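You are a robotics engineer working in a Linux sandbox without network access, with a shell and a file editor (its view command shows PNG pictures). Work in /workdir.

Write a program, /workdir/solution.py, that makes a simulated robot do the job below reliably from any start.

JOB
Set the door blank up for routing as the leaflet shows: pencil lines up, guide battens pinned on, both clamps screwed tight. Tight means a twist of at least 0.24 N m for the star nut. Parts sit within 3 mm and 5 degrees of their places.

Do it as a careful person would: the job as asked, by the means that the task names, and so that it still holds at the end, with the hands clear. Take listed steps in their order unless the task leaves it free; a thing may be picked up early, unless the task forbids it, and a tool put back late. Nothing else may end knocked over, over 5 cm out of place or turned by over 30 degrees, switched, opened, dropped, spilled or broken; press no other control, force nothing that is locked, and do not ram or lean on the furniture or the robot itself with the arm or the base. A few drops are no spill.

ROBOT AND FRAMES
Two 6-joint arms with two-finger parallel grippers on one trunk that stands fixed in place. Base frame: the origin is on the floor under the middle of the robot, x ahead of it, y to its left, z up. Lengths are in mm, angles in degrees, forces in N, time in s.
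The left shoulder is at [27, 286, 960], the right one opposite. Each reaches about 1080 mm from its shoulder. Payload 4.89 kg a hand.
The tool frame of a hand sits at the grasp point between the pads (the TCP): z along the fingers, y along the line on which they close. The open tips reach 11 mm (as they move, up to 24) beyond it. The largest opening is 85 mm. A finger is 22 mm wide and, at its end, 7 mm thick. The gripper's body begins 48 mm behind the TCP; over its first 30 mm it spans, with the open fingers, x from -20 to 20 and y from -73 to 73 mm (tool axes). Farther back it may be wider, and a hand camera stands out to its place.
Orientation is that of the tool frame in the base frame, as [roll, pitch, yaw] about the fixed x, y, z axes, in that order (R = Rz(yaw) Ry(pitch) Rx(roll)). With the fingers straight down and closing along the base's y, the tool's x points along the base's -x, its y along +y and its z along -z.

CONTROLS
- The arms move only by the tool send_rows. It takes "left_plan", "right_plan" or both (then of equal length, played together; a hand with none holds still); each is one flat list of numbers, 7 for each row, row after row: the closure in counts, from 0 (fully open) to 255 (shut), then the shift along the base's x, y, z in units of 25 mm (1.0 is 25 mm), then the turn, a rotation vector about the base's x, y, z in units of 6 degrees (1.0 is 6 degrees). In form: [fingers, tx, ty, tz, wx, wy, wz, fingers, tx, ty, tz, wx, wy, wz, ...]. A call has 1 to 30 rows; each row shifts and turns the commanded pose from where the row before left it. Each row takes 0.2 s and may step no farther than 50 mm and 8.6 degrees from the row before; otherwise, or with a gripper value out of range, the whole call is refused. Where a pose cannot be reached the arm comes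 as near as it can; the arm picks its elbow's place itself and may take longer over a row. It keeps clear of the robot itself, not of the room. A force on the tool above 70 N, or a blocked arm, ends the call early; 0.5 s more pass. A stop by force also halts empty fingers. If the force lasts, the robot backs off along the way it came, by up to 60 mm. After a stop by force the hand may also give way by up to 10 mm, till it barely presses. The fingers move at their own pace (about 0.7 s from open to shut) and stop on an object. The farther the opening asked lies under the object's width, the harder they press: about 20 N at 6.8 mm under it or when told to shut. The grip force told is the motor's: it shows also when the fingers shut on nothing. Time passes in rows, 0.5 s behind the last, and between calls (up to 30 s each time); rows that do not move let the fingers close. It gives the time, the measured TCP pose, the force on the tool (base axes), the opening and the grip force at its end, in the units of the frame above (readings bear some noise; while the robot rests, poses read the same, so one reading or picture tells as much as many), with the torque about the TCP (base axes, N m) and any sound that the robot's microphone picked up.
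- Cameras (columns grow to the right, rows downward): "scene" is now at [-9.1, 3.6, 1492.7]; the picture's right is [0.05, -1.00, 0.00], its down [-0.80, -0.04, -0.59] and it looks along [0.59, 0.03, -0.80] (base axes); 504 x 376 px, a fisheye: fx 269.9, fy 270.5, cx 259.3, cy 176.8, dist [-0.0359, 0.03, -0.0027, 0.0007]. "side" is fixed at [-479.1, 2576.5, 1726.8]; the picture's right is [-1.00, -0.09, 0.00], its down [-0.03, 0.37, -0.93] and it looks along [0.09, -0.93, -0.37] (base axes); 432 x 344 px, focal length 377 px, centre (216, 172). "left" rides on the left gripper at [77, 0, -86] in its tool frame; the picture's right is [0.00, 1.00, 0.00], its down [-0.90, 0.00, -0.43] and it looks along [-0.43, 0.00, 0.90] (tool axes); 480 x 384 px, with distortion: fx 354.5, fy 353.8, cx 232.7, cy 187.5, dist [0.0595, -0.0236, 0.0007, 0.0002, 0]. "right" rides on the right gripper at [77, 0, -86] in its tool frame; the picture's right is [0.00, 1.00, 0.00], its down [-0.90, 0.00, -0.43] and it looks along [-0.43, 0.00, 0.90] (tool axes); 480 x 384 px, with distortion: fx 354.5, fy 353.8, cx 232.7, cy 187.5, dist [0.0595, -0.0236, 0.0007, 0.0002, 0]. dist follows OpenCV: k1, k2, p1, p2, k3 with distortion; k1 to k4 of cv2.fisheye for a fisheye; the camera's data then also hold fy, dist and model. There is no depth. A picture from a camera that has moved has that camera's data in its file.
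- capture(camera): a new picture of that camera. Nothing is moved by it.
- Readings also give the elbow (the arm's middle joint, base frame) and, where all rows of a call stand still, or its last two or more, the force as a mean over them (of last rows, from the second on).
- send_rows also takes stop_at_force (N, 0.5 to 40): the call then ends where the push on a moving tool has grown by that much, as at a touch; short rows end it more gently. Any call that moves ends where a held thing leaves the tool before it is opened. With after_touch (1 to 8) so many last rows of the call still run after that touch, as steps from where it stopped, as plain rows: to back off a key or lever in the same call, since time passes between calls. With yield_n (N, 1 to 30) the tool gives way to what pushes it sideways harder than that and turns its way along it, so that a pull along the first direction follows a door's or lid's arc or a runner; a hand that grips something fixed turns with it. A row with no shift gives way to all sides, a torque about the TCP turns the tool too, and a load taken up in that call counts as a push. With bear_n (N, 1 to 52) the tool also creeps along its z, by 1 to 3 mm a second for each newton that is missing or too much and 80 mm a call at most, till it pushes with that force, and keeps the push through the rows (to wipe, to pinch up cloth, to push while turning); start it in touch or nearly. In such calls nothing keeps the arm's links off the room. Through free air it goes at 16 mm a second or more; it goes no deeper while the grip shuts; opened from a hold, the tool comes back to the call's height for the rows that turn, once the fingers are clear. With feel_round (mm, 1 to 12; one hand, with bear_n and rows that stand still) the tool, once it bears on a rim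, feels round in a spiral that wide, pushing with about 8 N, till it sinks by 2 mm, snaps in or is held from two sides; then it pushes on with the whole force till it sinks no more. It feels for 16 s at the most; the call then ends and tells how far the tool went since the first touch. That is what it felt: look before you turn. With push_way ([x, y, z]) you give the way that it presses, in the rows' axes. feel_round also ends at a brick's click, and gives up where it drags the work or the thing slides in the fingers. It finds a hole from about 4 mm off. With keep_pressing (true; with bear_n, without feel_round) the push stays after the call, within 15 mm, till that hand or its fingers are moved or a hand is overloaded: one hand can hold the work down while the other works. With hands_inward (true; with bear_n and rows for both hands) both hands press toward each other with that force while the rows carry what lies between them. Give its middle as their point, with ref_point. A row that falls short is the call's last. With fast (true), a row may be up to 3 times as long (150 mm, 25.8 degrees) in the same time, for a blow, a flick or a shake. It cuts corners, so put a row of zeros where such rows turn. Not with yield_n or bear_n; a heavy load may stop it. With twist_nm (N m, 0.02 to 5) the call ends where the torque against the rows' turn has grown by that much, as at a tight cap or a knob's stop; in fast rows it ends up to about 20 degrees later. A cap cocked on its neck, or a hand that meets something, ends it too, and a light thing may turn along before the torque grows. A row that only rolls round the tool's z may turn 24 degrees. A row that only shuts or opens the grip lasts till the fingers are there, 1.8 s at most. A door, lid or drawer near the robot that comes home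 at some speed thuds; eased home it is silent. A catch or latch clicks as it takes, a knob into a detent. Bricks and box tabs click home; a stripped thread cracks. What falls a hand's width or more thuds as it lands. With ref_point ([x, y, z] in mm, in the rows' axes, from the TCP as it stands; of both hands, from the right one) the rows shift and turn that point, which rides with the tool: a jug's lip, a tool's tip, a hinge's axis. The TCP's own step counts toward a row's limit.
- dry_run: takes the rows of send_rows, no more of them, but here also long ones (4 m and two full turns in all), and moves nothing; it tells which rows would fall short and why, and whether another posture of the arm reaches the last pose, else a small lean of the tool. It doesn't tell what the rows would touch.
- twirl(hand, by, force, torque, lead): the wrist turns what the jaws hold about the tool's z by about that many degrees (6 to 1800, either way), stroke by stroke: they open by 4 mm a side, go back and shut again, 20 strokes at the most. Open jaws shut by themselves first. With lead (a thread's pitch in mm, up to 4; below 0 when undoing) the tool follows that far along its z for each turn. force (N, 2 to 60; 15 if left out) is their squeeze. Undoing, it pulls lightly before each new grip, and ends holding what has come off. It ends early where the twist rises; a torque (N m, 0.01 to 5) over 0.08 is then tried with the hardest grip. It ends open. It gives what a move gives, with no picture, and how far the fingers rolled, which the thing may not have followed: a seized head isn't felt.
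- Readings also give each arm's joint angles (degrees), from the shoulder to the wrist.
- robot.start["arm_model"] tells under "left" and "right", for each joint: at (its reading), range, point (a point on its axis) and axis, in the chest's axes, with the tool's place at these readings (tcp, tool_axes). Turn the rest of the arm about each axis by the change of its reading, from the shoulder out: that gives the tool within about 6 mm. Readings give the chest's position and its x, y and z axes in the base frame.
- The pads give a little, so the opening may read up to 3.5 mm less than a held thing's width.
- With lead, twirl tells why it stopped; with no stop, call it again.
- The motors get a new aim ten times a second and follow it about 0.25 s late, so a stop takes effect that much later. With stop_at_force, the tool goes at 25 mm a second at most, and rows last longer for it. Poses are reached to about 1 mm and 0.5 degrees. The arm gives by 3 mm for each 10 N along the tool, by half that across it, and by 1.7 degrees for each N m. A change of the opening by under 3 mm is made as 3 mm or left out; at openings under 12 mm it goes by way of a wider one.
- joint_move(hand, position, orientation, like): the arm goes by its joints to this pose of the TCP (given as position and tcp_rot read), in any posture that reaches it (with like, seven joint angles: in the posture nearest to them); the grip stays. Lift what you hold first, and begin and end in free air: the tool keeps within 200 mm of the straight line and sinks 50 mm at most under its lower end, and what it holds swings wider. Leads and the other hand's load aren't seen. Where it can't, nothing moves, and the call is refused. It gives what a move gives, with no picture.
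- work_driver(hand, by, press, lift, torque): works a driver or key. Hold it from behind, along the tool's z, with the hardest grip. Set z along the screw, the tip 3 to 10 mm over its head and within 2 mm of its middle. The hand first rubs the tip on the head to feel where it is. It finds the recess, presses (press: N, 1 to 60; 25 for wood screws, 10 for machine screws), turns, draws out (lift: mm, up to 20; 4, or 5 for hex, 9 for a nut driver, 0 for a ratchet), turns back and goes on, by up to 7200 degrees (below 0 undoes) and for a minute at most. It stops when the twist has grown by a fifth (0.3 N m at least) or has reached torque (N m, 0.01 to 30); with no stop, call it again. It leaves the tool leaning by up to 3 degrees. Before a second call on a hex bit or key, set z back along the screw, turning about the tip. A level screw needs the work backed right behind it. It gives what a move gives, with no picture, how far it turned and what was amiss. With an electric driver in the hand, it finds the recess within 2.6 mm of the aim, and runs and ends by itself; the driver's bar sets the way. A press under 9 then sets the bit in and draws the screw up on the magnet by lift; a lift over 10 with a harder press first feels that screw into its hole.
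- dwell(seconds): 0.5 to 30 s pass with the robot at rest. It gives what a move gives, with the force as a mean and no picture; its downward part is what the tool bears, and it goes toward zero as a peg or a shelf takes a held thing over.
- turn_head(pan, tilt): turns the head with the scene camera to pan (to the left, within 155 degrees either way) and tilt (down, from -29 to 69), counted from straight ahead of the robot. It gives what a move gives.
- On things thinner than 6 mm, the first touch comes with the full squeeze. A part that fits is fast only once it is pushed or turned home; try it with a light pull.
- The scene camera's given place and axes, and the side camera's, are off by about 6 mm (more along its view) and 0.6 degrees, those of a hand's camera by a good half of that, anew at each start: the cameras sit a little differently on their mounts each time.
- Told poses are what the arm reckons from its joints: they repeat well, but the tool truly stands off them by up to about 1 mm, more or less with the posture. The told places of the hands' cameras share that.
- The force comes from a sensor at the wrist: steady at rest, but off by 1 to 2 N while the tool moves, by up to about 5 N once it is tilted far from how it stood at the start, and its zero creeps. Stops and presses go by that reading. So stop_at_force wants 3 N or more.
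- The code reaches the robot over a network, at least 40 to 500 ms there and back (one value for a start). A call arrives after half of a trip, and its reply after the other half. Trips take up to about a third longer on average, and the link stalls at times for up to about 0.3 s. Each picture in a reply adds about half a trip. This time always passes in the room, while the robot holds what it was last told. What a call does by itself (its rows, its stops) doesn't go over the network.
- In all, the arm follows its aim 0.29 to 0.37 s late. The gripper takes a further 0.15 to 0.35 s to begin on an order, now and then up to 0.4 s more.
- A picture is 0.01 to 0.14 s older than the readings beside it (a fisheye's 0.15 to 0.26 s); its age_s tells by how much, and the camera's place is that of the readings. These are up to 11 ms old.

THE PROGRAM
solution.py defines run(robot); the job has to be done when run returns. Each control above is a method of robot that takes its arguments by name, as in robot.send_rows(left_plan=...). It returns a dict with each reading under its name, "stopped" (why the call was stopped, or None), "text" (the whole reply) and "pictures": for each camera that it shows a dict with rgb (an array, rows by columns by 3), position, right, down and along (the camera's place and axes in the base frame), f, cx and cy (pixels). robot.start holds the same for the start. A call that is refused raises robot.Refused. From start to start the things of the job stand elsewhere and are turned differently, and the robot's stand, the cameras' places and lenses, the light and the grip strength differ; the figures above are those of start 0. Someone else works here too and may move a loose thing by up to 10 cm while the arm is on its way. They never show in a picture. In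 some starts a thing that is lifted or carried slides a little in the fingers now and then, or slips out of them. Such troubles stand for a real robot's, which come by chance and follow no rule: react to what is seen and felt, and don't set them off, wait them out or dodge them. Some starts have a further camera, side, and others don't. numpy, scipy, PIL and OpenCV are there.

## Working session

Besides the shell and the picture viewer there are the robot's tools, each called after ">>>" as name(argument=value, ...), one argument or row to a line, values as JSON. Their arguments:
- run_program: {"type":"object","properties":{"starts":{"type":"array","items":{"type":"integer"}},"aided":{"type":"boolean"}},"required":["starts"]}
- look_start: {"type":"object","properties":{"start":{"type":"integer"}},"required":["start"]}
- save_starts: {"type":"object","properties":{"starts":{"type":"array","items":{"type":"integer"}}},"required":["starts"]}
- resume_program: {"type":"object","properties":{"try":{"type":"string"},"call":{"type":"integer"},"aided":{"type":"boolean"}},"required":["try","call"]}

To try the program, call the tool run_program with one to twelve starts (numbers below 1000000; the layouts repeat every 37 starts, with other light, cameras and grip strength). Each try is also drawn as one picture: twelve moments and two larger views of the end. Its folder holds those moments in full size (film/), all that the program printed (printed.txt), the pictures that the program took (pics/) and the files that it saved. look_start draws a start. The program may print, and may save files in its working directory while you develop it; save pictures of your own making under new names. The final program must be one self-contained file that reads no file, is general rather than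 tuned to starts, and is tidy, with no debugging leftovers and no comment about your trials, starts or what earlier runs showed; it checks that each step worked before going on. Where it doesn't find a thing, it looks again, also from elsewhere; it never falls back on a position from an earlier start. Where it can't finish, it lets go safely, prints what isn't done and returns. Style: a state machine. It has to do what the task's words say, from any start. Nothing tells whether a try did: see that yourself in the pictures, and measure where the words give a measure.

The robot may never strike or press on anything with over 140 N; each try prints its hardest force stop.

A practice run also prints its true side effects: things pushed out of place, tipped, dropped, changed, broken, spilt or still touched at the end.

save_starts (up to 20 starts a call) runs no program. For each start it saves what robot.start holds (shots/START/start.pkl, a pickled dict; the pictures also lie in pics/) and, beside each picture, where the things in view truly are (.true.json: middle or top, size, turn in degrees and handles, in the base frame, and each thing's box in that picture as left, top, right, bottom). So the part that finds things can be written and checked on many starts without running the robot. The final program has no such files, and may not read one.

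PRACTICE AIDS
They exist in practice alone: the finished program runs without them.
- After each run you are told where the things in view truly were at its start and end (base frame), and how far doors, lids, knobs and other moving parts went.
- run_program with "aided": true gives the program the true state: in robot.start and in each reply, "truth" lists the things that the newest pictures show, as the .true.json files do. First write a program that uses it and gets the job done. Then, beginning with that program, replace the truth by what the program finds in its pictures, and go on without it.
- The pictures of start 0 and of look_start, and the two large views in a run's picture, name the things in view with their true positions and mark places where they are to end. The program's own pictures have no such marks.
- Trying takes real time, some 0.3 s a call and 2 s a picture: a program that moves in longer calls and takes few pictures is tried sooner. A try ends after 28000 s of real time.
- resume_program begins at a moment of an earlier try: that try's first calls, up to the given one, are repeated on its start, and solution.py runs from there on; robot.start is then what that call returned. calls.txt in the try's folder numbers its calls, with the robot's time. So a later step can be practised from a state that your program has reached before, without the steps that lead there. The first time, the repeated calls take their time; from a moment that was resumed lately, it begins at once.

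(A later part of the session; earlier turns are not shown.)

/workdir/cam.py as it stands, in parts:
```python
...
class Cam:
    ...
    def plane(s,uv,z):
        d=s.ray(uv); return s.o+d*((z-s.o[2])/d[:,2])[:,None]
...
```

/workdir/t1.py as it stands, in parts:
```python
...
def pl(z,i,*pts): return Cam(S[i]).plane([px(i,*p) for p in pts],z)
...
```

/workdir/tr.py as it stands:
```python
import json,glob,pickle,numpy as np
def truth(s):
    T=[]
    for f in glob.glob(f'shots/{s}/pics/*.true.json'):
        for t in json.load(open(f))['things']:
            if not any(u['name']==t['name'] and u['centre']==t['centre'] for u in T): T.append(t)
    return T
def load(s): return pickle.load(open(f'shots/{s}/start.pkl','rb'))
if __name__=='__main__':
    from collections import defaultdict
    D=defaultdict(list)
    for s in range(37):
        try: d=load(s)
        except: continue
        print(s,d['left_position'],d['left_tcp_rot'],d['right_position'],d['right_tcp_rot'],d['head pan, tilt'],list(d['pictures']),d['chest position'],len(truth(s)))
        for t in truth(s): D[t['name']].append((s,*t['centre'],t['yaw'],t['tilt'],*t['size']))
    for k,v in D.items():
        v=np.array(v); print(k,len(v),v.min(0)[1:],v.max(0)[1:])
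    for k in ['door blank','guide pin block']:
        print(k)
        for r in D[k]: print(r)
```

```bash
cd /workdir; python3 - <<'E'
from tr import *; from cam import *
from scipy.spatial.transform import Rotation as Rot
np.set_printoptions(precision=2,suppress=True,linewidth=170)
for s in range(0,37,3):
    d=load(s)
    for h in('left','right'):
        p=d['pictures'][h]; c=Cam(p); R=Rot.from_euler('xyz',d[h+'_tcp_rot'],degrees=True).as_matrix()
        Rc=R.T@c.R.T
        print(s,h,R.T@(c.o-d[h+'_position']),Rot.from_matrix(Rc).as_euler('xyz',degrees=True),p['f'],p['fy'],p['cx'],p['cy'],list(p['dist'].round(4)),p['rgb'].shape)
S=pickle.load(open('runs/003_start0/shots.pkl','rb'))
for p in S[::3]:
    c=Cam(p); t,R=p['tcp']; print(p['cam'],R.T@(c.o-t),Rot.from_matrix(R.T@c.R.T).as_euler('xyz',degrees=True))
for s in range(0,37,6):
    d=load(s); p=d['pictures']['scene']; print(p['position'],p['f'],p['rgb'].shape,p['dist']); print(d['arm_model']['left']['point'][0],d['arm_model']['right']['point'][0])
E
python3 -c "import torch" ; python3 -c "import mujoco"; pip list 2>/dev/null | head -40
```

```text
0 left [ 76.4   0.8 -85.8] [-25.56  -0.03  89.97] 354.5 353.8 232.7 187.5 [np.float64(0.0595), np.float64(-0.0236), np.float64(0.0007), np.float64(0.0002), np.float64(0.0)] (384, 480, 3)
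0 right [ 77.3    0.15 -86.6 ] [-25.52  -0.08  90.03] 354.5 353.8 232.7 187.5 [np.float64(0.0595), np.float64(-0.0236), np.float64(0.0007), np.float64(0.0002), np.float64(0.0)] (384, 480, 3)
3 left [ 76.    -0.83 -85.9 ] [-25.48  -0.01  89.98] 354.5 353.8 232.7 187.5 [np.float64(0.0595), np.float64(-0.0236), np.float64(0.0007), np.float64(0.0002), np.float64(0.0)] (384, 480, 3)
3 right [ 76.75   0.6  -86.77] [-25.5   -0.05  90.03] 354.5 353.8 232.7 187.5 [np.float64(0.0595), np.float64(-0.0236), np.float64(0.0007), np.float64(0.0002), np.float64(0.0)] (384, 480, 3)
6 left [ 76.4   -1.23 -86.3 ] [-25.47   0.03  90.04] 354.5 353.8 232.7 187.5 [np.float64(0.0595), np.float64(-0.0236), np.float64(0.0007), np.float64(0.0002), np.float64(0.0)] (384, 480, 3)
6 right [ 76.5    0.15 -86.6 ] [-25.5   -0.02  90.03] 354.5 353.8 232.7 187.5 [np.float64(0.0595), np.float64(-0.0236), np.float64(0.0007), np.float64(0.0002), np.float64(0.0)] (384, 480, 3)
9 left [ 75.5   0.4 -86.1] [-25.46  -0.    89.91] 354.5 353.8 232.7 187.5 [np.float64(0.0595), np.float64(-0.0236), np.float64(0.0007), np.float64(0.0002), np.float64(0.0)] (384, 480, 3)
9 right [ 77.15   0.22 -86.73] [-25.44  -0.04  89.84] 354.5 353.8 232.7 187.5 [np.float64(0.0595), np.float64(-0.0236), np.float64(0.0007), np.float64(0.0002), np.float64(0.0)] (384, 480, 3)
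12 left [ 75.5  -0.  -86.2] [-25.54   0.03  90.01] 354.5 353.8 232.7 187.5 [np.float64(0.0595), np.float64(-0.0236), np.float64(0.0007), np.float64(0.0002), np.float64(0.0)] (384, 480, 3)
12 right [ 77.     0.35 -86.7 ] [-25.55   0.07  89.99] 354.5 353.8 232.7 187.5 [np.float64(0.0595), np.float64(-0.0236), np.float64(0.0007), np.float64(0.0002), np.float64(0.0)] (384, 480, 3)
15 left [ 77.1   -0.93 -86.  ] [-25.47   0.04  89.99] 354.5 353.8 232.7 187.5 [np.float64(0.0595), np.float64(-0.0236), np.float64(0.0007), np.float64(0.0002), np.float64(0.0)] (384, 480, 3)
15 right [ 76.25   0.02 -86.53] [-25.42   0.01  90.06] 354.5 353.8 232.7 187.5 [np.float64(0.0595), np.float64(-0.0236), np.float64(0.0007), np.float64(0.0002), np.float64(0.0)] (384, 480, 3)
18 left [ 77.6   1.1 -86. ] [-25.5   -0.02  89.94] 354.5 353.8 232.7 187.5 [np.float64(0.0595), np.float64(-0.0236), np.float64(0.0007), np.float64(0.0002), np.float64(0.0)] (384, 480, 3)
18 right [ 76.7  -0.8 -86.7] [-25.5    0.01  89.91] 354.5 353.8 232.7 187.5 [np.float64(0.0595), np.float64(-0.0236), np.float64(0.0007), np.float64(0.0002), np.float64(0.0)] (384, 480, 3)
21 left [ 77.9   -0.24 -86.  ] [-25.46  -0.04  89.92] 354.5 353.8 232.7 187.5 [np.float64(0.0595), np.float64(-0.0236), np.float64(0.0007), np.float64(0.0002), np.float64(0.0)] (384, 480, 3)
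21 right [ 76.9  -0.6 -86.2] [-25.51   0.01  89.95] 354.5 353.8 232.7 187.5 [np.float64(0.0595), np.float64(-0.0236), np.float64(0.0007), np.float64(0.0002), np.float64(0.0)] (384, 480, 3)
24 left [ 77.9   0.7 -86.1] [-25.51   0.02  90.03] 354.5 353.8 232.7 187.5 [np.float64(0.0595), np.float64(-0.0236), np.float64(0.0007), np.float64(0.0002), np.float64(0.0)] (384, 480, 3)
24 right [ 76.75  -0.38 -86.33] [-25.48   0.    89.99] 354.5 353.8 232.7 187.5 [np.float64(0.0595), np.float64(-0.0236), np.float64(0.0007), np.float64(0.0002), np.float64(0.0)] (384, 480, 3)
27 left [ 76.65   0.9  -85.93] [-25.43  -0.06  90.  ] 354.5 353.8 232.7 187.5 [np.float64(0.0595), np.float64(-0.0236), np.float64(0.0007), np.float64(0.0002), np.float64(0.0)] (384, 480, 3)
27 right [ 77.    -0.43 -86.5 ] [-25.46  -0.05  89.93] 354.5 353.8 232.7 187.5 [np.float64(0.0595), np.float64(-0.0236), np.float64(0.0007), np.float64(0.0002), np.float64(0.0)] (384, 480, 3)
30 left [ 76.7   1.  -84.8] [-25.48  -0.06  90.04] 354.5 353.8 232.7 187.5 [np.float64(0.0595), np.float64(-0.0236), np.float64(0.0007), np.float64(0.0002), np.float64(0.0)] (384, 480, 3)
30 right [ 77.4  -0.9 -86.6] [-25.47  -0.    90.01] 354.5 353.8 232.7 187.5 [np.float64(0.0595), np.float64(-0.0236), np.float64(0.0007), np.float64(0.0002), np.float64(0.0)] (384, 480, 3)
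33 left [ 78.1    0.24 -86.1 ] [-25.51   0.02  89.94] 354.5 353.8 232.7 187.5 [np.float64(0.0595), np.float64(-0.0236), np.float64(0.0007), np.float64(0.0002), np.float64(0.0)] (384, 480, 3)
33 right [ 77.    -0.55 -86.8 ] [-25.46  -0.01  89.94] 354.5 353.8 232.7 187.5 [np.float64(0.0595), np.float64(-0.0236), np.float64(0.0007), np.float64(0.0002), np.float64(0.0)] (384, 480, 3)
36 left [ 77.4   -0.45 -86.2 ] [-25.4   -0.04  90.01] 354.5 353.8 232.7 187.5 [np.float64(0.0595), np.float64(-0.0236), np.float64(0.0007), np.float64(0.0002), np.float64(0.0)] (384, 480, 3)
36 right [ 76.5   -0.33 -86.5 ] [-25.46  -0.06  89.98] 354.5 353.8 232.7 187.5 [np.float64(0.0595), np.float64(-0.0236), np.float64(0.0007), np.float64(0.0002), np.float64(0.0)] (384, 480, 3)
right [ 76.7   -0.   -86.29] [-25.54  -0.03  89.96]
right [ 76.85  -0.25 -86.71] [-25.52  -0.02  89.95]
right [ 76.44   0.   -87.  ] [-25.53  -0.01  90.02]
right [ 76.67   0.05 -86.52] [-25.53   0.02  89.95]
right [ 77.1   -0.03 -86.43] [-25.5   -0.09  89.98]
right [ 77.2   -0.48 -86.03] [-25.52   0.    90.05]
right [ 77.46  -0.17 -86.53] [-25.51   0.01  89.93]
left [ 76.4   0.7 -85.6] [-25.52  -0.03  89.98]
left [ 76.5   0.9 -85.8] [-25.56  -0.03  89.98]
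[  -9.1    3.6 1492.7] 269.9 (376, 504, 3) [-0.04  0.03 -0.    0.  ]
[60.0, 420.0, 0.0] [60.0, -420.0, 0.0]
[   7.   -30.3 1539.4] 269.9 (376, 504, 3) [-0.04  0.03 -0.    0.  ]
[60.0, 420.0, 0.0] [60.0, -420.0, 0.0]
[  -9.9  -31.4 1499.8] 269.9 (376, 504, 3) [-0.04  0.03 -0.    0.  ]
[60.0, 420.0, 0.0] [60.0, -420.0, 0.0]
[  -9.   -13.3 1494.1] 269.9 (376, 504, 3) [-0.04  0.03 -0.    0.  ]
[60.0, 420.0, 0.0] [60.0, -420.0, 0.0]
[  -2.3    1.2 1502.1] 269.9 (376, 504, 3) [-0.04  0.03 -0.    0.  ]
[60.0, 420.0, 0.0] [60.0, -420.0, 0.0]
[  -1.8    5.6 1503.1] 269.9 (376, 504, 3) [-0.04  0.03 -0.    0.  ]
[60.0, 420.0, 0.0] [60.0, -420.0, 0.0]
[  -0.6   -6.7 1505.1] 269.9 (376, 504, 3) [-0.04  0.03 -0.    0.  ]
[60.0, 420.0, 0.0] [60.0, -420.0, 0.0]Traceback (most recent call last):
  File "<string>", line 1, in <module>
    import torch
ModuleNotFoundError: No module named 'torch'
```

```bash
cd /workdir; cat >> t1.py <<'E'
print('floor/wall',pl(0,17,(464,1468),(470,1550)),pl(0,18,(1066,1540),(1067,1550)))
print('table right',pl(740,18,(1264,1176),(1294,1280)))
print('table front',pl(740,17,(10,1458),(640,1459)))
from tr import *
c=Cam(load(0)['pictures']['right']); print(c.plane([(152,2),(160,100)],0),c.plane([(65,108),(55,200),(45,270)],740))
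E
python3 t1.py | tail -9
```

```text
 [ 561.9 -663.3    0. ]]
table right [[ 743.3 -646.7  740. ]
 [ 690.  -646.1  740. ]]
table front [[ 596.8 -318.2  740. ]
 [ 595.4 -536.4  740. ]]
[[ 447.9 -663.7    0. ]
 [ 734.  -667.4    0. ]] [[ 591.9 -640.2  740. ]
 [ 725.2 -681.7  740. ]
 [ 850.7 -723.4  740. ]]
```

```bash
cd /workdir; mkdir -p src; cat > src/a_core.py <<'E'
import numpy as np
import cv2
from scipy.spatial.transform import Rotation

HANDS = ("left", "right")
UP = np.array([0.0, 0.0, 1.0])


def turn(axis, degrees):
    """Rotation matrix about the x, y or z axis."""
    c, s = np.cos(np.radians(degrees)), np.sin(np.radians(degrees))
    i, j = {"x": (1, 2), "y": (2, 0), "z": (0, 1)}[axis]
    m = np.eye(3)
    m[i, i], m[i, j], m[j, i], m[j, j] = c, -s, s, c
    return m


def from_rotvec(degrees):
    return cv2.Rodrigues(np.radians(np.asarray(degrees, float)))[0]


def to_rotvec(matrix):
    return Rotation.from_matrix(matrix).as_rotvec(degrees=True)


def wrap(degrees, period=360.0):
    return (degrees + period / 2) % period - period / 2


def unit(v):
    return v / np.linalg.norm(v, axis=-1, keepdims=True)


class Pose:
    """A rigid transform: position p (mm) and rotation R."""

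    def __init__(self, p=(0, 0, 0), R=None):
        self.p = np.array(p, float)
        self.R = np.eye(3) if R is None else np.array(R, float)

    def __mul__(self, other):
        return Pose(self.p + self.R @ other.p, self.R @ other.R)

    def __call__(self, points):
        return np.asarray(points, float) @ self.R.T + self.p

    def inv(self):
        return Pose(-self.R.T @ self.p, self.R.T)

    def local(self, points):
        return (np.asarray(points, float) - self.p) @ self.R

    def moved(self, shift):
        return Pose(self.p + shift, self.R)

    def raised(self, height):
        return self.moved(UP * height)

    def at_height(self, z):
        return self.raised(z - self.p[2])

    @property
    def yaw(self):
        return float(np.degrees(np.arctan2(self.R[1, 0], self.R[0, 0])))

    @property
    def lean(self):
        return float(np.degrees(np.arccos(min(1.0, abs(self.R[2, 2])))))

    def __repr__(self):
        return "(%.1f, %.1f, %.1f; yaw %.1f, lean %.1f)" % (*self.p, self.yaw, self.lean)


def flat(x, y, z, yaw=0.0):
    return Pose((x, y, z), turn("z", yaw))


DOWN = np.diag([-1.0, 1.0, -1.0])
MOUNT = Pose((77, 0, -86.4), turn("y", -25.5) @ turn("z", 90))


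def hand_pose(x, y, z, yaw=0.0, tilt=0.0):
    """Fingers down, turned by yaw, then leaning outward (away from the camera) by tilt."""
    return Pose((x, y, z), turn("z", yaw) @ turn("y", -tilt) @ DOWN)


def tip_reach(opening):
    """How far the fingertips stand beyond the TCP at an opening."""
    return np.sqrt(57.5 ** 2 - (opening / 2 - 5.7) ** 2) - 32.8


def posture(hand, tool):
    """Inverse kinematics: reach to spare (mm), wrist roll (degrees) and the arm's key points."""
    side = 1.0 if hand == "left" else -1.0
    base = np.array([60.0, side * 420.0, 960.0])
    z = tool.R[:, 2]
    wrist = tool.p - 242.0 * z
    w = wrist - base
    heading = np.arctan2(w[1], w[0]) + side * np.arcsin(min(1.0, 134.0 / np.hypot(w[0], w[1])))
    out = np.array([np.cos(heading), np.sin(heading), 0.0])
    inward = side * np.array([out[1], -out[0], 0.0])
    link = side * unit(np.cross(inward, z))
    knuckle = wrist - 100.0 * link
    fore = knuckle - 127.0 * inward
    a, h = (fore - base) @ out, fore[2] - base[2]
    span = np.hypot(a, h)
    rise = np.arctan2(h, a) + np.arccos(np.clip((span ** 2 + 425.0 ** 2 - 392.0 ** 2) / (850.0 * span), -1, 1))
    elbow = base + 7.0 * inward + 425.0 * (np.cos(rise) * out + np.sin(rise) * UP)
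    roll = np.degrees(np.arctan2(link @ tool.R[:, 1], -link @ tool.R[:, 0]))
    return 817.0 - span, -roll, np.array([elbow, fore, knuckle, wrist])
E
cat > t2.py <<'E'
exec(open('src/a_core.py').read())
from tr import *
np.set_printoptions(precision=1,suppress=True,linewidth=170)
for s in (0,1,2):
    d=load(s)
    for h in HANDS:
        T=Pose(d[h+'_position'],Rotation.from_euler('xyz',d[h+'_tcp_rot'],degrees=True).as_matrix())
        m,r,P=posture(h,T); print(h,m,r,P[0],d[h+'_elbow'],d[h+'_joint angles'])
print(posture('right',hand_pose(1088.3,-300.8,1058.2,0,42)),posture('right',hand_pose(1062.2,-98,911,0,42)),posture('right',hand_pose(700.2,-300.3,1050.4,0,42)))
print(posture('right',hand_pose(674.6,-518.1,830.1)))
print(MOUNT.R.T, [tip_reach(w) for w in (0,24,56,85)])
E
python3 t2.py
```

```text
left 243.59943390763704 13.797221353959209 [  89.8  405.5 1383.8] [90.2, 405.0, 1384.0] [13.8, 4.4, 0.0, 91.0, 95.4, 90.0, 13.8]
right 264.8365481261404 16.06216660592041 [  55.9 -411.5 1385. ] [56.1, -412.1, 1385.0] [-16.0, -0.8, 0.0, 95.1, 94.2, 90.0, -16.0]
left 188.99579358933318 4.2104679973934305 [ 179.   404.2 1367.8] [178.9, 403.8, 1367.9] [4.2, 16.4, 0.0, 79.6, 96.0, 90.0, 4.2]
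right 441.1017635751941 60.75041019218882 [ -65.2 -182.1 1289.3] [-64.9, -182.0, 1288.9] [-60.7, -39.2, 0.0, 125.4, 86.2, 90.0, -60.7]
left 251.15219499413433 -2.410689290534721 [ 148.3  416.7 1375.8] [148.0, 417.1, 1376.0] [-2.5, 11.9, 0.0, 92.4, 104.4, 90.0, -2.5]
right 302.22556234940305 -9.246248682246865 [  64.  -412.3 1385. ] [64.1, -412.1, 1385.0] [9.3, 0.7, 0.0, 102.0, 102.7, 90.0, 9.3]
(np.float64(-0.616453756013243), np.float64(0.7282921832403926), array([[ 470.6, -420. , 1069.7],
       [ 849.9, -426.5, 1171.1],
       [ 852.1, -299.5, 1171.1],
       [ 926.4, -300.8, 1238. ]])) (np.float64(-0.3006130651724561), np.float64(-9.28219233840558), array([[ 472.3, -322.2,  993.7],
       [ 854.2, -238.2, 1024.8],
       [ 826.9, -114.1, 1024.8],
       [ 900.3,  -98. , 1090.8]])) (np.float64(368.16208058427287), np.float64(1.2782528087354361), array([[ 132.8, -415.2, 1378.7],
       [ 460.2, -425. , 1163.3],
       [ 464. , -298.1, 1163.3],
       [ 538.3, -300.3, 1230.2]]))
(np.float64(296.98992113815666), np.float64(21.5021031067312), array([[ 259.3, -491. , 1328.7],
       [ 535. , -599.6, 1072.1],
       [ 581.6, -481.4, 1072.1],
       [ 674.6, -518.1, 1072.1]]))
[[ 0.   1.   0. ]
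 [-0.9  0.  -0.4]
 [-0.4  0.   0.9]] [np.float64(24.416780755299406), np.float64(24.353827518373606), np.float64(20.199622640166034), np.float64(11.38155723828666)]
```

```bash
cd /workdir; cat > src/b_arm.py <<'E'


class Arm:
    """One arm: keeps the commanded pose and turns waypoints into rows."""

    def __init__(self, robot, hand):
        self.robot, self.hand = robot, hand
        self.reply = robot.start
        self.aim = self.pose
        self.counts = 0.0
        self.mount = MOUNT

    @property
    def pose(self):
        angles = self.reply[self.hand + "_tcp_rot"]
        return Pose(self.reply[self.hand + "_position"], Rotation.from_euler("xyz", angles, degrees=True).as_matrix())

    @property
    def opening(self):
        return self.reply[self.hand + "_gripper_width"]

    @property
    def force(self):
        return np.array(self.reply[self.hand + "_contact_force"], float)

    @property
    def torque(self):
        return np.array(self.reply[self.hand + "_torque"], float)

    def send(self, poses, **options):
        """Play one row for each pose; tells whether all of them ran."""
        for first in range(0, len(poses), 30):
            plan, last = [], self.aim
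            for pose in poses[first:first + 30]:
                plan += [self.counts, *(pose.p - last.p) / 25.0, *to_rotvec(pose.R @ last.R.T) / 6.0]
                last = pose
            self.reply = self.robot.send_rows(**{self.hand + "_plan": [float(v) for v in plan]}, **options)
            self.aim = last
            if self.reply["stopped"]:
                self.aim = self.pose
                return False
        return True

    def go(self, *waypoints, step=40.0, rest=1, **options):
        poses, last = [], self.aim
        for goal in waypoints:
            poses += between(last, goal, step)
            last = goal
        return self.send(poses + [last] * rest, **options)

    def set_opening(self, width, wait=True):
        self.counts = float(np.clip((85.0 - width) * 3.0, 0, 255))
        if wait:
            self.send([self.aim] * 2)


def between(start, goal, step, turn_step=7.5):
    """Poses along the straight line from start to goal, easing in and out."""
    spin = to_rotvec(goal.R @ start.R.T)
    rows = max(np.linalg.norm(goal.p - start.p) / step, np.linalg.norm(spin) / turn_step)
    if rows < 1e-6:
        return []
    weights = np.ones(int(np.ceil(rows)))
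    if step > 10 and rows > 0.5:
        weights = np.r_[0.5, np.ones(int(np.ceil(rows - 1))), 0.5]
    return [Pose(start.p + t * (goal.p - start.p), from_rotvec(t * spin) @ start.R)
            for t in np.cumsum(weights) / weights.sum()]
E
cat > src/x_exp.py <<'E'

import pickle
SHOTS=[]
def shot(a,tag=''):
    r=a.robot.capture(camera=a.hand); p=dict(r['pictures'][a.hand]); p['tag']=tag; p['cam']=a.hand
    p['tcp']=(a.pose.p,a.pose.R); p['aim']=(a.aim.p,a.aim.R); p['opening']=a.opening; p['truth']=r.get('truth'); SHOTS.append(p)
    print(len(SHOTS)-1,tag,a.hand,'aim',a.aim,'err',(a.pose.p-a.aim.p).round(2),to_rotvec(a.pose.R@a.aim.R.T).round(2),'cam',a.pose.local(p['position']).round(2),a.opening,a.force,a.torque)
    return p
def save(): pickle.dump(SHOTS,open('shots.pkl','wb'))
def viewpose(target,dist,yaw,tilt):
    T=hand_pose(0,0,0,yaw,tilt); C=T*MOUNT
    d=C.R@unit(np.array([0,-0.15,1]))
    return T.moved(np.array(target)-dist*d-C.p)
E
cat > exp2.py <<'E'
def run(robot):
    np.set_printoptions(suppress=True)
    L,R=Arm(robot,'left'),Arm(robot,'right')
    for a,s in ((R,-1),(L,1)):
        c=np.array([840,-40+s*110,770])
        for dist,yaw,tilt in ((300,0,-10),(220,0,0),(220,0,20),(220,-s*50,-10),(220,-s*90,0),(200,-s*90,-25),(220,-s*130,-25),(220,-s*50,-10),(220,s*40,-20),(220,s*90,-25),(220,s*30,-20)):
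            T=viewpose(c,dist,yaw,tilt); m,roll,_=posture(a.hand,T)
            if m<10 or abs(roll)>165: print('skip',dist,yaw,tilt,m,roll); continue
            a.go(T,rest=2); shot(a,'jig')
        T=hand_pose(800,-40,870,-s*20); a.go(T)
        for w in (85,60,40,25,14,0):
            a.set_opening(w); shot(a,'fingers')
        a.go(hand_pose(800,-40,790,-s*20),rest=3); print(a.force)
        a.go(hand_pose(800,-40,765,-s*20),step=1,stop_at_force=4); print(a.reply['stopped'],a.pose,a.force)
        a.send([a.aim]*3); print(a.pose,a.force); print(a.reply['text'])
        a.go(hand_pose(800,-40,900,-s*20)); a.set_opening(85)
        if s<0:
            for c in ((846,-336,750),(936,-402,750),(734,-429,750),(675,-249,750),(680,-500,750)):
                for dist,yaw,tilt in ((190,0,10),(190,-60,10)):
                    T=viewpose(c,dist,yaw,tilt); m,roll,P=posture(a.hand,T)
                    if m<10 or abs(roll)>165 or P[1][1]<-590: print('skip',dist,yaw,tilt,m,roll); continue
                    a.go(T,rest=2); shot(a,'part')
            a.go(hand_pose(600,-400,1000))
        else:
            for c,D in (((858,323,774),300),((627,300,747),170),((858,323,774),200)):
                for yaw,tilt in ((0,-10),(70,-10),(0,25)):
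                    T=viewpose(c,D,yaw,tilt); m,roll,P=posture(a.hand,T)
                    if m<10 or abs(roll)>165: print('skip',dist,yaw,tilt,m,roll); continue
                    a.go(T.at_height(max(T.p[2],830)),rest=2); shot(a,'part')
    save()
E
cat src/a_core.py src/b_arm.py src/x_exp.py exp2.py > solution.py
```

```text
(no output)
```

>>> run_program(
  starts=[0],
  aided=true,
)

```text
start 0: the program ran to its end; ended at 155 s after 99 calls; force stops 0; side effects: none; picture: runs/004_start0/film.png
truly, at the start (base frame, mm): door blank middle [858.0, 323.0, 768.0], turned -5.0 degrees; guide pin middle [765.0, 483.0, 747.0], turned -157.0 degrees; guide pin middle [627.0, 273.0, 747.0], turned 13.0 degrees; guide pin middle [620.0, 96.0, 747.0], turned 32.0 degrees; guide pin middle [627.0, 343.0, 747.0], turned -170.0 degrees; backing strip middle [694.0, 86.0, 749.0], turned -84.0 degrees; long guide batten middle [910.0, -269.0, 748.0], turned -5.0 degrees; short guide batten middle [936.0, -402.0, 748.0], turned -90.0 degrees; clamp bar middle [992.0, -496.0, 746.0], turned 104.0 degrees; backing strip middle [675.0, -249.0, 749.0], turned -87.0 degrees; long guide batten middle [846.0, -336.0, 748.0], turned -6.0 degrees; short guide batten middle [863.0, -536.0, 748.0], turned -163.0 degrees; clamp bar middle [671.0, -565.0, 746.0], turned -178.0 degrees; star nut middle [626.0, -415.0, 750.0], turned -157.0 degrees; star nut middle [734.0, -429.0, 750.0], turned -133.0 degrees; guide pin block middle [670.0, 315.0, 751.0], turned -90.0 degrees
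truly, at the end (base frame, mm): door blank middle [858.0, 323.0, 768.0], turned -5.0 degrees; backing strip middle [694.0, 86.0, 749.0], turned -84.0 degrees; long guide batten middle [910.0, -269.0, 748.0], turned -5.0 degrees; short guide batten middle [936.0, -402.0, 748.0], turned -90.0 degrees; clamp bar middle [992.0, -496.0, 746.0], turned 104.0 degrees; backing strip middle [675.0, -249.0, 749.0], turned -87.0 degrees; long guide batten middle [846.0, -336.0, 748.0], turned -6.0 degrees; short guide batten middle [863.0, -536.0, 748.0], turned -163.0 degrees; clamp bar middle [671.0, -565.0, 746.0], turned -178.0 degrees; star nut middle [626.0, -415.0, 750.0], turned -157.0 degrees; star nut middle [734.0, -429.0, 750.0], turned -133.0 degrees; blank rest middle [858.0, 323.0, 751.0], turned -5.0 degrees; guide pin block middle [670.0, 315.0, 751.0], turned -90.0 degrees; label middle [883.0, 530.0, 815.0], turned -90.0 degrees; label feeder middle [921.0, 530.0, 777.0], turned -90.0 degrees; wipes middle [765.0, 565.0, 748.0], turned -93.0 degrees
truly, parts that move: green box right inner wall turns from 90 (shut) to 0 (open) degrees: 0 at the start, 0 to 0 on the way, 0 at the end
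 asked; the commanded pose now lies on the row's line, as far along as the tool got (816.2, 66.8, 781.6; yaw -11.3, lean 25.1) [ 1.2 -0.7  0.6]
(816.2, 66.8, 781.6; yaw -11.3, lean 25.1) [ 1.  -0.4  0. ]
clock: 120.0
left_position: [816.2, 66.8, 781.6]
left_tcp_rot: [180.0, -25.1, -11.3]
left_contact_force: [1.0, -0.4, 0.0]
left_mean force: [0.97, -0.57, 0.07]
left_torque: [0.06, 0.15, -0.01]
left_gripper_width: 0.0
left_grasp_force: 14.1
left_joint angles: [16.4, 52.7, 0.0, 78.6, 156.3, 92.2, -175.4]
left_elbow: [381.9, 317.8, 1217.0]
right_position: [598.2, -398.5, 1000.0]
right_tcp_rot: [179.8, 0.2, 179.8]
right_contact_force: [0.1, -1.2, -0.1]
right_mean force: [0.2, -1.1, -0.02]
right_torque: [0.16, 0.0, 0.0]
right_gripper_width: 85.2
right_grasp_force: 0.1
right_joint angles: [-12.2, 7.4, 0.0, 103.5, 111.0, 89.8, -12.0]
right_elbow: [115.1, -424.8, 1380.9]
left joints allow a turn about the tool's z of: [0.0, -350.0]
chest position: [-0.2, -0.0, 959.9]
chest axes: [[1.0, 0.0, 0.0], [0.0, 1.0, 0.0], [0.0, 0.0, 1.0]]
head pan, tilt: [2.7, 53.6]
skip 220 0 -10 9.849173498704317 -2.421726070566107
35 part left aim (866.4, 346.0, 973.3; yaw -110.0, lean 10.0) err [ 0.05  1.25 -1.83] [ 0.07  0.19 -0.13] cam [ 75.69  -0.2  -86.27] 85.2 [ 0.1 -1.2 -0.7] [ 0.15  0.01 -0.01]
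36 part left aim (763.7, 323.0, 951.3; yaw 180.0, lean 25.0) err [ 0.02  1.5  -1.49] [0.09 0.1  0.14] cam [ 76.4    1.03 -85.74] 85.2 [-0.3 -0.1 -1. ] [ 0.01 -0.07 -0.01]
37 part left aim (667.2, 300.0, 830.0; yaw 180.0, lean 10.0) err [ 0.3  1.3 -2.3] [-0.1  -0.    0.22] cam [ 76.4    0.96 -86.65] 85.2 [ 1.  -0.2 -0.4] [0.03 0.14 0.01]
38 part left aim (640.7, 337.8, 830.0; yaw -110.0, lean 10.0) err [ 0.55  1.42 -1.5 ] [0.16 0.15 0.07] cam [ 75.92  -0.25 -86.03] 85.2 [ 0.6 -0.8 -1.1] [ 0.1   0.07 -0.02]
39 part left aim (619.6, 300.0, 830.0; yaw 180.0, lean 25.0) err [ 0.98  2.1  -1.6 ] [-0.09  0.2  -0.04] cam [ 76.56   0.95 -85.83] 85.2 [ 0.3 -0.3 -0.4] [ 0.04  0.05 -0.02]
40 part left aim (894.6, 323.0, 874.1; yaw 180.0, lean 10.0) err [ 0.94  1.8  -1.76] [-0.2   0.   -0.07] cam [ 76.54   1.09 -86.22] 85.2 [ 0.   0.3 -1.1] [-0.04  0.02  0.02]
41 part left aim (870.5, 357.4, 874.1; yaw -110.0, lean 10.0) err [ 0.8   2.05 -1.96] [ 0.06 -0.13  0.22] cam [ 75.85  -0.25 -86.14] 85.2 [ 0.9 -1.4 -1.2] [ 0.17  0.11 -0.05]
42 part left aim (830.6, 323.0, 876.9; yaw 180.0, lean 25.0) err [ 1.05  2.3  -1.74] [ 0.18 -0.1   0.18] cam [ 76.54   0.78 -85.77] 85.2 [ 0.1 -0.2 -0.9] [ 0.01 -0.02 -0.01]
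```

```bash
cd /workdir; cut -c1-260 runs/004_start0/printed.txt | head -90
```

```text
skip 300 0 -10 -6.523416203810825 -8.882306803782921
0 jig right aim (852.8, -150.0, 894.0; yaw 180.0, lean 0.0) err [ 0.11  0.1  -0.22] [ 0.   0.1 -0. ] cam [ 77.65  -0.2  -86.86] 85.2 [ 0.1 -0.8  1. ] [0.1  0.02 0.01]
1 jig right aim (809.6, -150.0, 890.9; yaw 180.0, lean 20.0) err [0.5  0.2  0.38] [0.09 0.1  0.03] cam [ 77.02  -0.15 -86.91] 85.2 [ 0.8 -0.9  0.2] [0.13 0.14 0.04]
2 jig right aim (861.9, -123.9, 889.9; yaw -130.0, lean 10.0) err [-0.44  0.05 -0.02] [-0.2  -0.09  0.03] cam [ 76.96   0.45 -86.75] 85.2 [-0.1 -1.1  0.6] [ 0.16 -0.04 -0.02]
3 jig right aim (840.0, -137.2, 894.0; yaw -90.0, lean 0.0) err [0.   0.51 0.58] [-0.3 -0.1 -0.2] cam [ 76.86   0.38 -86.9 ] 85.2 [0.8 0.  0.3] [0.02 0.12 0.  ]
4 jig right aim (840.0, -88.8, 857.2; yaw -90.0, lean 25.0) err [-0.1   0.19  0.71] [-0.1  -0.18 -0.02] cam [ 76.8    0.44 -86.38] 85.2 [ 1.  -1.8  2. ] [ 0.34  0.1  -0.07]
5 jig right aim (798.9, -101.0, 877.0; yaw -50.0, lean 25.0) err [-0.76  0.17  1.  ] [-0.04 -0.27 -0.02] cam [ 76.95   0.32 -86.36] 85.2 [ 1.1 -1.5  0.6] [ 0.23  0.18 -0.02]
6 jig right aim (861.9, -123.9, 889.9; yaw -130.0, lean 10.0) err [-0.64  0.25  0.68] [ 0.01 -0.14 -0.08] cam [ 77.13   0.47 -86.83] 85.2 [-0.1 -0.3  0.6] [ 0.04 -0.01  0.  ]
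skip 220 -40 -20 1.004486798527637 -41.305954297222286
7 jig right aim (840.0, -214.0, 877.0; yaw 90.0, lean 25.0) err [-1.7   1.01  0.7 ] [0.1  0.09 0.14] cam [ 76.96  -0.09 -86.74] 85.2 [ 0.7  0.9 -1.3] [-0.01  0.13  0.1 ]
skip 220 -30 -20 -17.830336524915197 -32.6259388727346
8 fingers right aim (800.0, -40.0, 870.0; yaw -160.0, lean 0.0) err [-1.8  1.4  0.4] [ 0.03 -0.09  0.1 ] cam [ 77.51   0.2  -86.64] 85.2 [ 1.3 -1.   0.3] [0.13 0.18 0.01]
9 fingers right aim (800.0, -40.0, 870.0; yaw -160.0, lean 0.0) err [-1.8  1.4  0.4] [ 0.03 -0.09  0.1 ] cam [ 77.6    0.24 -86.64] 60.4 [ 1.1 -1.1  0.5] [0.16 0.15 0.  ]
10 fingers right aim (800.0, -40.0, 870.0; yaw -160.0, lean 0.0) err [-1.8  1.4  0.4] [ 0.03 -0.09  0.1 ] cam [ 77.51   0.2  -86.64] 40.5 [ 1.1 -1.   0.6] [0.14 0.14 0.01]
11 fingers right aim (800.0, -40.0, 870.0; yaw -160.0, lean 0.0) err [-1.8  1.4  0.4] [ 0.03 -0.09  0.1 ] cam [ 77.51   0.2  -86.64] 25.2 [ 1.  -1.1  0.4] [0.15 0.15 0.01]
12 fingers right aim (800.0, -40.0, 870.0; yaw -160.0, lean 0.0) err [-1.9  1.4  0.4] [ 0.03 -0.09  0.1 ] cam [ 77.51   0.2  -86.64] 14.5 [ 1.  -1.   0.5] [0.14 0.13 0.01]
13 fingers right aim (800.0, -40.0, 870.0; yaw -160.0, lean 0.0) err [-1.9  1.4  0.4] [ 0.03 -0.09  0.1 ] cam [ 77.51   0.2  -86.64] 0.0 [ 1.2 -1.   0.4] [0.14 0.17 0.  ]
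[0.1 0.2 0.6]
stopped in row 15 (right hand): the force on the tool changed by as much as was asked; the commanded pose now lies on the row's line, as far along as the tool got (798.5, -38.3, 778.3; yaw -159.9, lean 0.1) [ 0.8 -0.5  2. ]
(798.5, -38.3, 778.3; yaw -159.9, lean 0.1) [ 0.6 -0.8  1.3]
clock: 46.5
left_position: [535.7, 165.2, 1105.4]
left_tcp_rot: [180.0, 0.0, -180.0]
left_contact_force: [0.2, 0.3, -0.5]
left_mean force: [0.22, 0.19, -0.49]
left_torque: [-0.03, 0.02, 0.0]
left_gripper_width: 85.2
left_grasp_force: 0.0
left_joint angles: [13.8, 4.4, 0.0, 91.0, 95.4, 90.0, 13.8]
left_elbow: [89.9, 405.2, 1384.2]
right_position: [798.5, -38.3, 778.3]
right_tcp_rot: [-180.0, 0.1, -159.9]
right_contact_force: [0.6, -0.8, 1.3]
right_mean force: [0.86, -0.53, 1.57]
right_torque: [0.1, 0.08, 0.02]
right_gripper_width: 0.0
right_grasp_force: 14.6
right_joint angles: [18.1, 58.6, 0.0, 55.8, 114.4, 90.0, -2.0]
right_elbow: [403.1, -301.1, 1182.1]
right joints allow a turn about the tool's z of: [170.0, -170.0]
chest position: [-0.2, -0.0, 959.9]
chest axes: [[1.0, 0.0, 0.0], [0.0, 1.0, 0.0], [0.0, 0.0, 1.0]]
head pan, tilt: [2.7, 53.6]
14 part right aim (850.7, -336.0, 847.6; yaw 180.0, lean 10.0) err [-0.37 -0.9   0.18] [-0.1  -0.1  -0.12] cam [ 77.2    0.19 -86.68] 85.2 [ 0.5 -0.9  0. ] [0.11 0.09 0.04]
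15 part right aim (848.3, -340.0, 847.6; yaw 120.0, lean 10.0) err [-0.53  0.54  0.08] [ 0.1  -0.17 -0.07] cam [ 76.91  -0.68 -86.57] 85.2 [ 1.  -0.7  0.3] [ 0.1   0.15 -0.02]
16 part right aim (940.7, -402.0, 847.6; yaw 180.0, lean 10.0) err [-0.17 -0.1   0.58] [-0.1   0.   -0.32] cam [ 77.05  -0.03 -86.49] 85.2 [ 0.8 -0.7 -0.1] [0.09 0.14 0.03]
17 part right aim (938.3, -406.0, 847.6; yaw 120.0, lean 10.0) err [-0.33  0.84  0.28] [-0.04 -0.14 -0.08] cam [ 76.88  -0.28 -86.83] 85.2 [ 0.3 -1.4  1. ] [ 0.21  0.06 -0.01]
18 part right aim (738.7, -429.0, 847.6; yaw 180.0, lean 10.0) err [-0.37  0.5   0.28] [-0.2   0.   -0.13] cam [ 77.36   0.04 -86.45] 85.2 [ 0.5 -0.7  0.5] [0.12 0.09 0.02]
19 part right aim (736.3, -433.0, 847.6; yaw 120.0, lean 10.0) err [-1.53  0.64 -0.02] [ 0.18 -0.12 -0.07] cam [ 76.74  -0.25 -86.79] 85.2 [ 0.6 -0.7  0.5] [ 0.12  0.1  -0.01]
20 part right aim (679.7, -249.0, 847.6; yaw 180.0, lean 10.0) err [-1.27 -0.2   0.18] [-0.1  -0.2  -0.52] cam [ 77.2   -0.15 -86.54] 85.2 [ 0.5 -0.6  0. ] [0.09 0.06 0.02]
21 part right aim (677.3, -253.0, 847.6; yaw 120.0, lean 10.0) err [-1.13  0.64  0.18] [ 0.01 -0.22 -0.07] cam [ 76.74  -0.32 -86.91] 85.2 [ 0.9 -0.9  0. ] [ 0.13  0.14 -0.02]
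22 part right aim (684.7, -500.0, 847.6; yaw 180.0, lean 10.0) err [-1.47  0.5   0.18] [-0.   0.  -0.1] cam [ 77.12   0.14 -86.71] 85.2 [0.4 0.2 0.4] [-0.02  0.08  0.01]
23 part right aim (682.3, -504.0, 847.6; yaw 120.0, lean 10.0) err [-1.53  0.84  0.18] [ 0.19 -0.12  0.03] cam [ 76.97  -0.57 -86.42] 85.2 [ 0.1 -0.4 -0.6] [ 0.05  0.01 -0.02]
skip 300 0 -10 -32.74963540199235 13.847210222927096
24 jig left aim (852.8, 70.0, 894.0; yaw 180.0, lean 0.0) err [-0.19  0.3  -0.02] [0. 0. 0.] cam [ 76.4   0.9 -86.1] 85.2 [ 0.3 -0.1 -1.2] [0.01 0.05 0.  ]
25 jig left aim (809.6, 70.0, 890.9; yaw 180.0, lean 20.0) err [0.4  0.4  0.28] [-0.28  0.   -0.1 ] cam [ 76.48   0.85 -86.05] 85.2 [ 0.  -0.8 -0.7] [ 0.11 -0.01  0.02]
skip 220 -50 -10 -18.683238004096324 -31.719609827222268
26 jig left aim (840.0, 57.2, 894.0; yaw 90.0, lean 0.0) err [-0.5  -0.31 -0.32] [-0.1  0.  -0. ] cam [ 77.75   0.5  -86.14] 85.2 [-0.2 -0.7 -0.8] [ 0.11 -0.03 -0.01]
skip 200 -90 -25 -20.192128205463632 -62.65937453737273
27 jig left aim (798.9, 21.0, 877.0; yaw 50.0, lean 25.0) err [-0.46 -0.27 -0.1 ] [0.04 0.2  0.28] cam [ 77.92  -0.41 -85.54] 85.2 [-0.2  0.4 -0.4] [-0.02 -0.03 -0.04]
skip 220 -50 -10 -18.683238004096324 -31.719609827222268
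skip 220 40 -20 -17.23490720707025 46.35394626371406
28 jig left aim (840.0, 134.0, 877.0; yaw -90.0, lean 25.0) err [-23.2  -65.31  -0.1 ] [-0.08 -0.07 78.9 ] cam [ 76.83  -0.98 -86.14] 85.2 [-0.4 -1.  -1.3] [ 0.11 -0.11  0.04]
skip 220 30 -20 -37.49046746314389 37.47071114865014
29 fingers left aim (800.0, -40.0, 870.0; yaw 160.0, lean 0.0) err [ 16.  106.9   6.8] [  35.96   -9.97 -167.1 ] cam [ 77.23  -1.01 -85.85] 85.2 [ 0.1 -0.7 -1.5] [ 0.06 -0.03  0.01]
30 fingers left aim (800.0, -40.0, 870.0; yaw 160.0, lean 0.0) err [ 15.9 106.8   6.7] [  35.98  -10.08 -167.39] cam [ 77.39  -1.01 -85.88] 60.4 [ 0.1 -0.9 -1.5] [ 0.1  -0.03  0.03]
31 fingers left aim (800.0, -40.0, 870.0; yaw 160.0, lean 0.0) err [ 15.9 106.9   6.7] [  35.98  -10.08 -167.39] cam [ 77.41  -0.92 -85.87] 40.5 [ 0.  -0.8 -1.3] [ 0.1  -0.04  0.03]
32 fingers left aim (800.0, -40.0, 870.0; yaw 160.0, lean 0.0) err [ 15.9 106.9   6.7] [  35.98  -10.08 -167.39] cam [ 77.41  -0.92 -85.87] 25.2 [ 0.1 -0.9 -1.4] [ 0.1  -0.04  0.02]
33 fingers left aim (800.0, -40.0, 870.0; yaw 160.0, lean 0.0) err [ 15.9 106.9   6.7] [  35.98  -10.08 -167.39] cam [ 77.41  -0.92 -85.87] 14.5 [ 0.3 -1.  -1.4] [ 0.11 -0.02  0.02]
34 fingers left aim (800.0, -40.0, 870.0; yaw 160.0, lean 0.0) err [ 15.9 106.9   6.7] [  35.98  -10.08 -167.39] cam [ 77.41  -0.92 -85.87] 0.0 [ 0.1 -0.8 -1.2] [ 0.1  -0.03  0.03]
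[ 0.3 -1.  -0.4]
stopped in row 20 (left hand): the force on the tool changed by as much as was asked; the commanded pose now lies on the row's line, as far along as the tool got (816.2, 66.8, 781.6; yaw -11.3, lean 25.1) [ 1.2 -0.7  0.6]
(816.2, 66.8, 781.6; yaw -11.3, lean 25.1) [ 1.  -0.4  0. ]
clock: 120.0
left_position: [816.2, 66.8, 781.6]
left_tcp_rot: [180.0, -25.1, -11.3]
left_contact_force: [1.0, -0.4, 0.0]
left_mean force: [0.97, -0.57, 0.07]
left_torque: [0.06, 0.15, -0.01]
left_gripper_width: 0.0
left_grasp_force: 14.1
left_joint angles: [16.4, 52.7, 0.0, 78.6, 156.3, 92.2, -175.4]
left_elbow: [381.9, 317.8, 1217.0]
right_position: [598.2, -398.5, 1000.0]
right_tcp_rot: [179.8, 0.2, 179.8]
right_contact_force: [0.1, -1.2, -0.1]
right_mean force: [0.2, -1.1, -0.02]
right_torque: [0.16, 0.0, 0.0]
right_gripper_width: 85.2
right_grasp_force: 0.1
```

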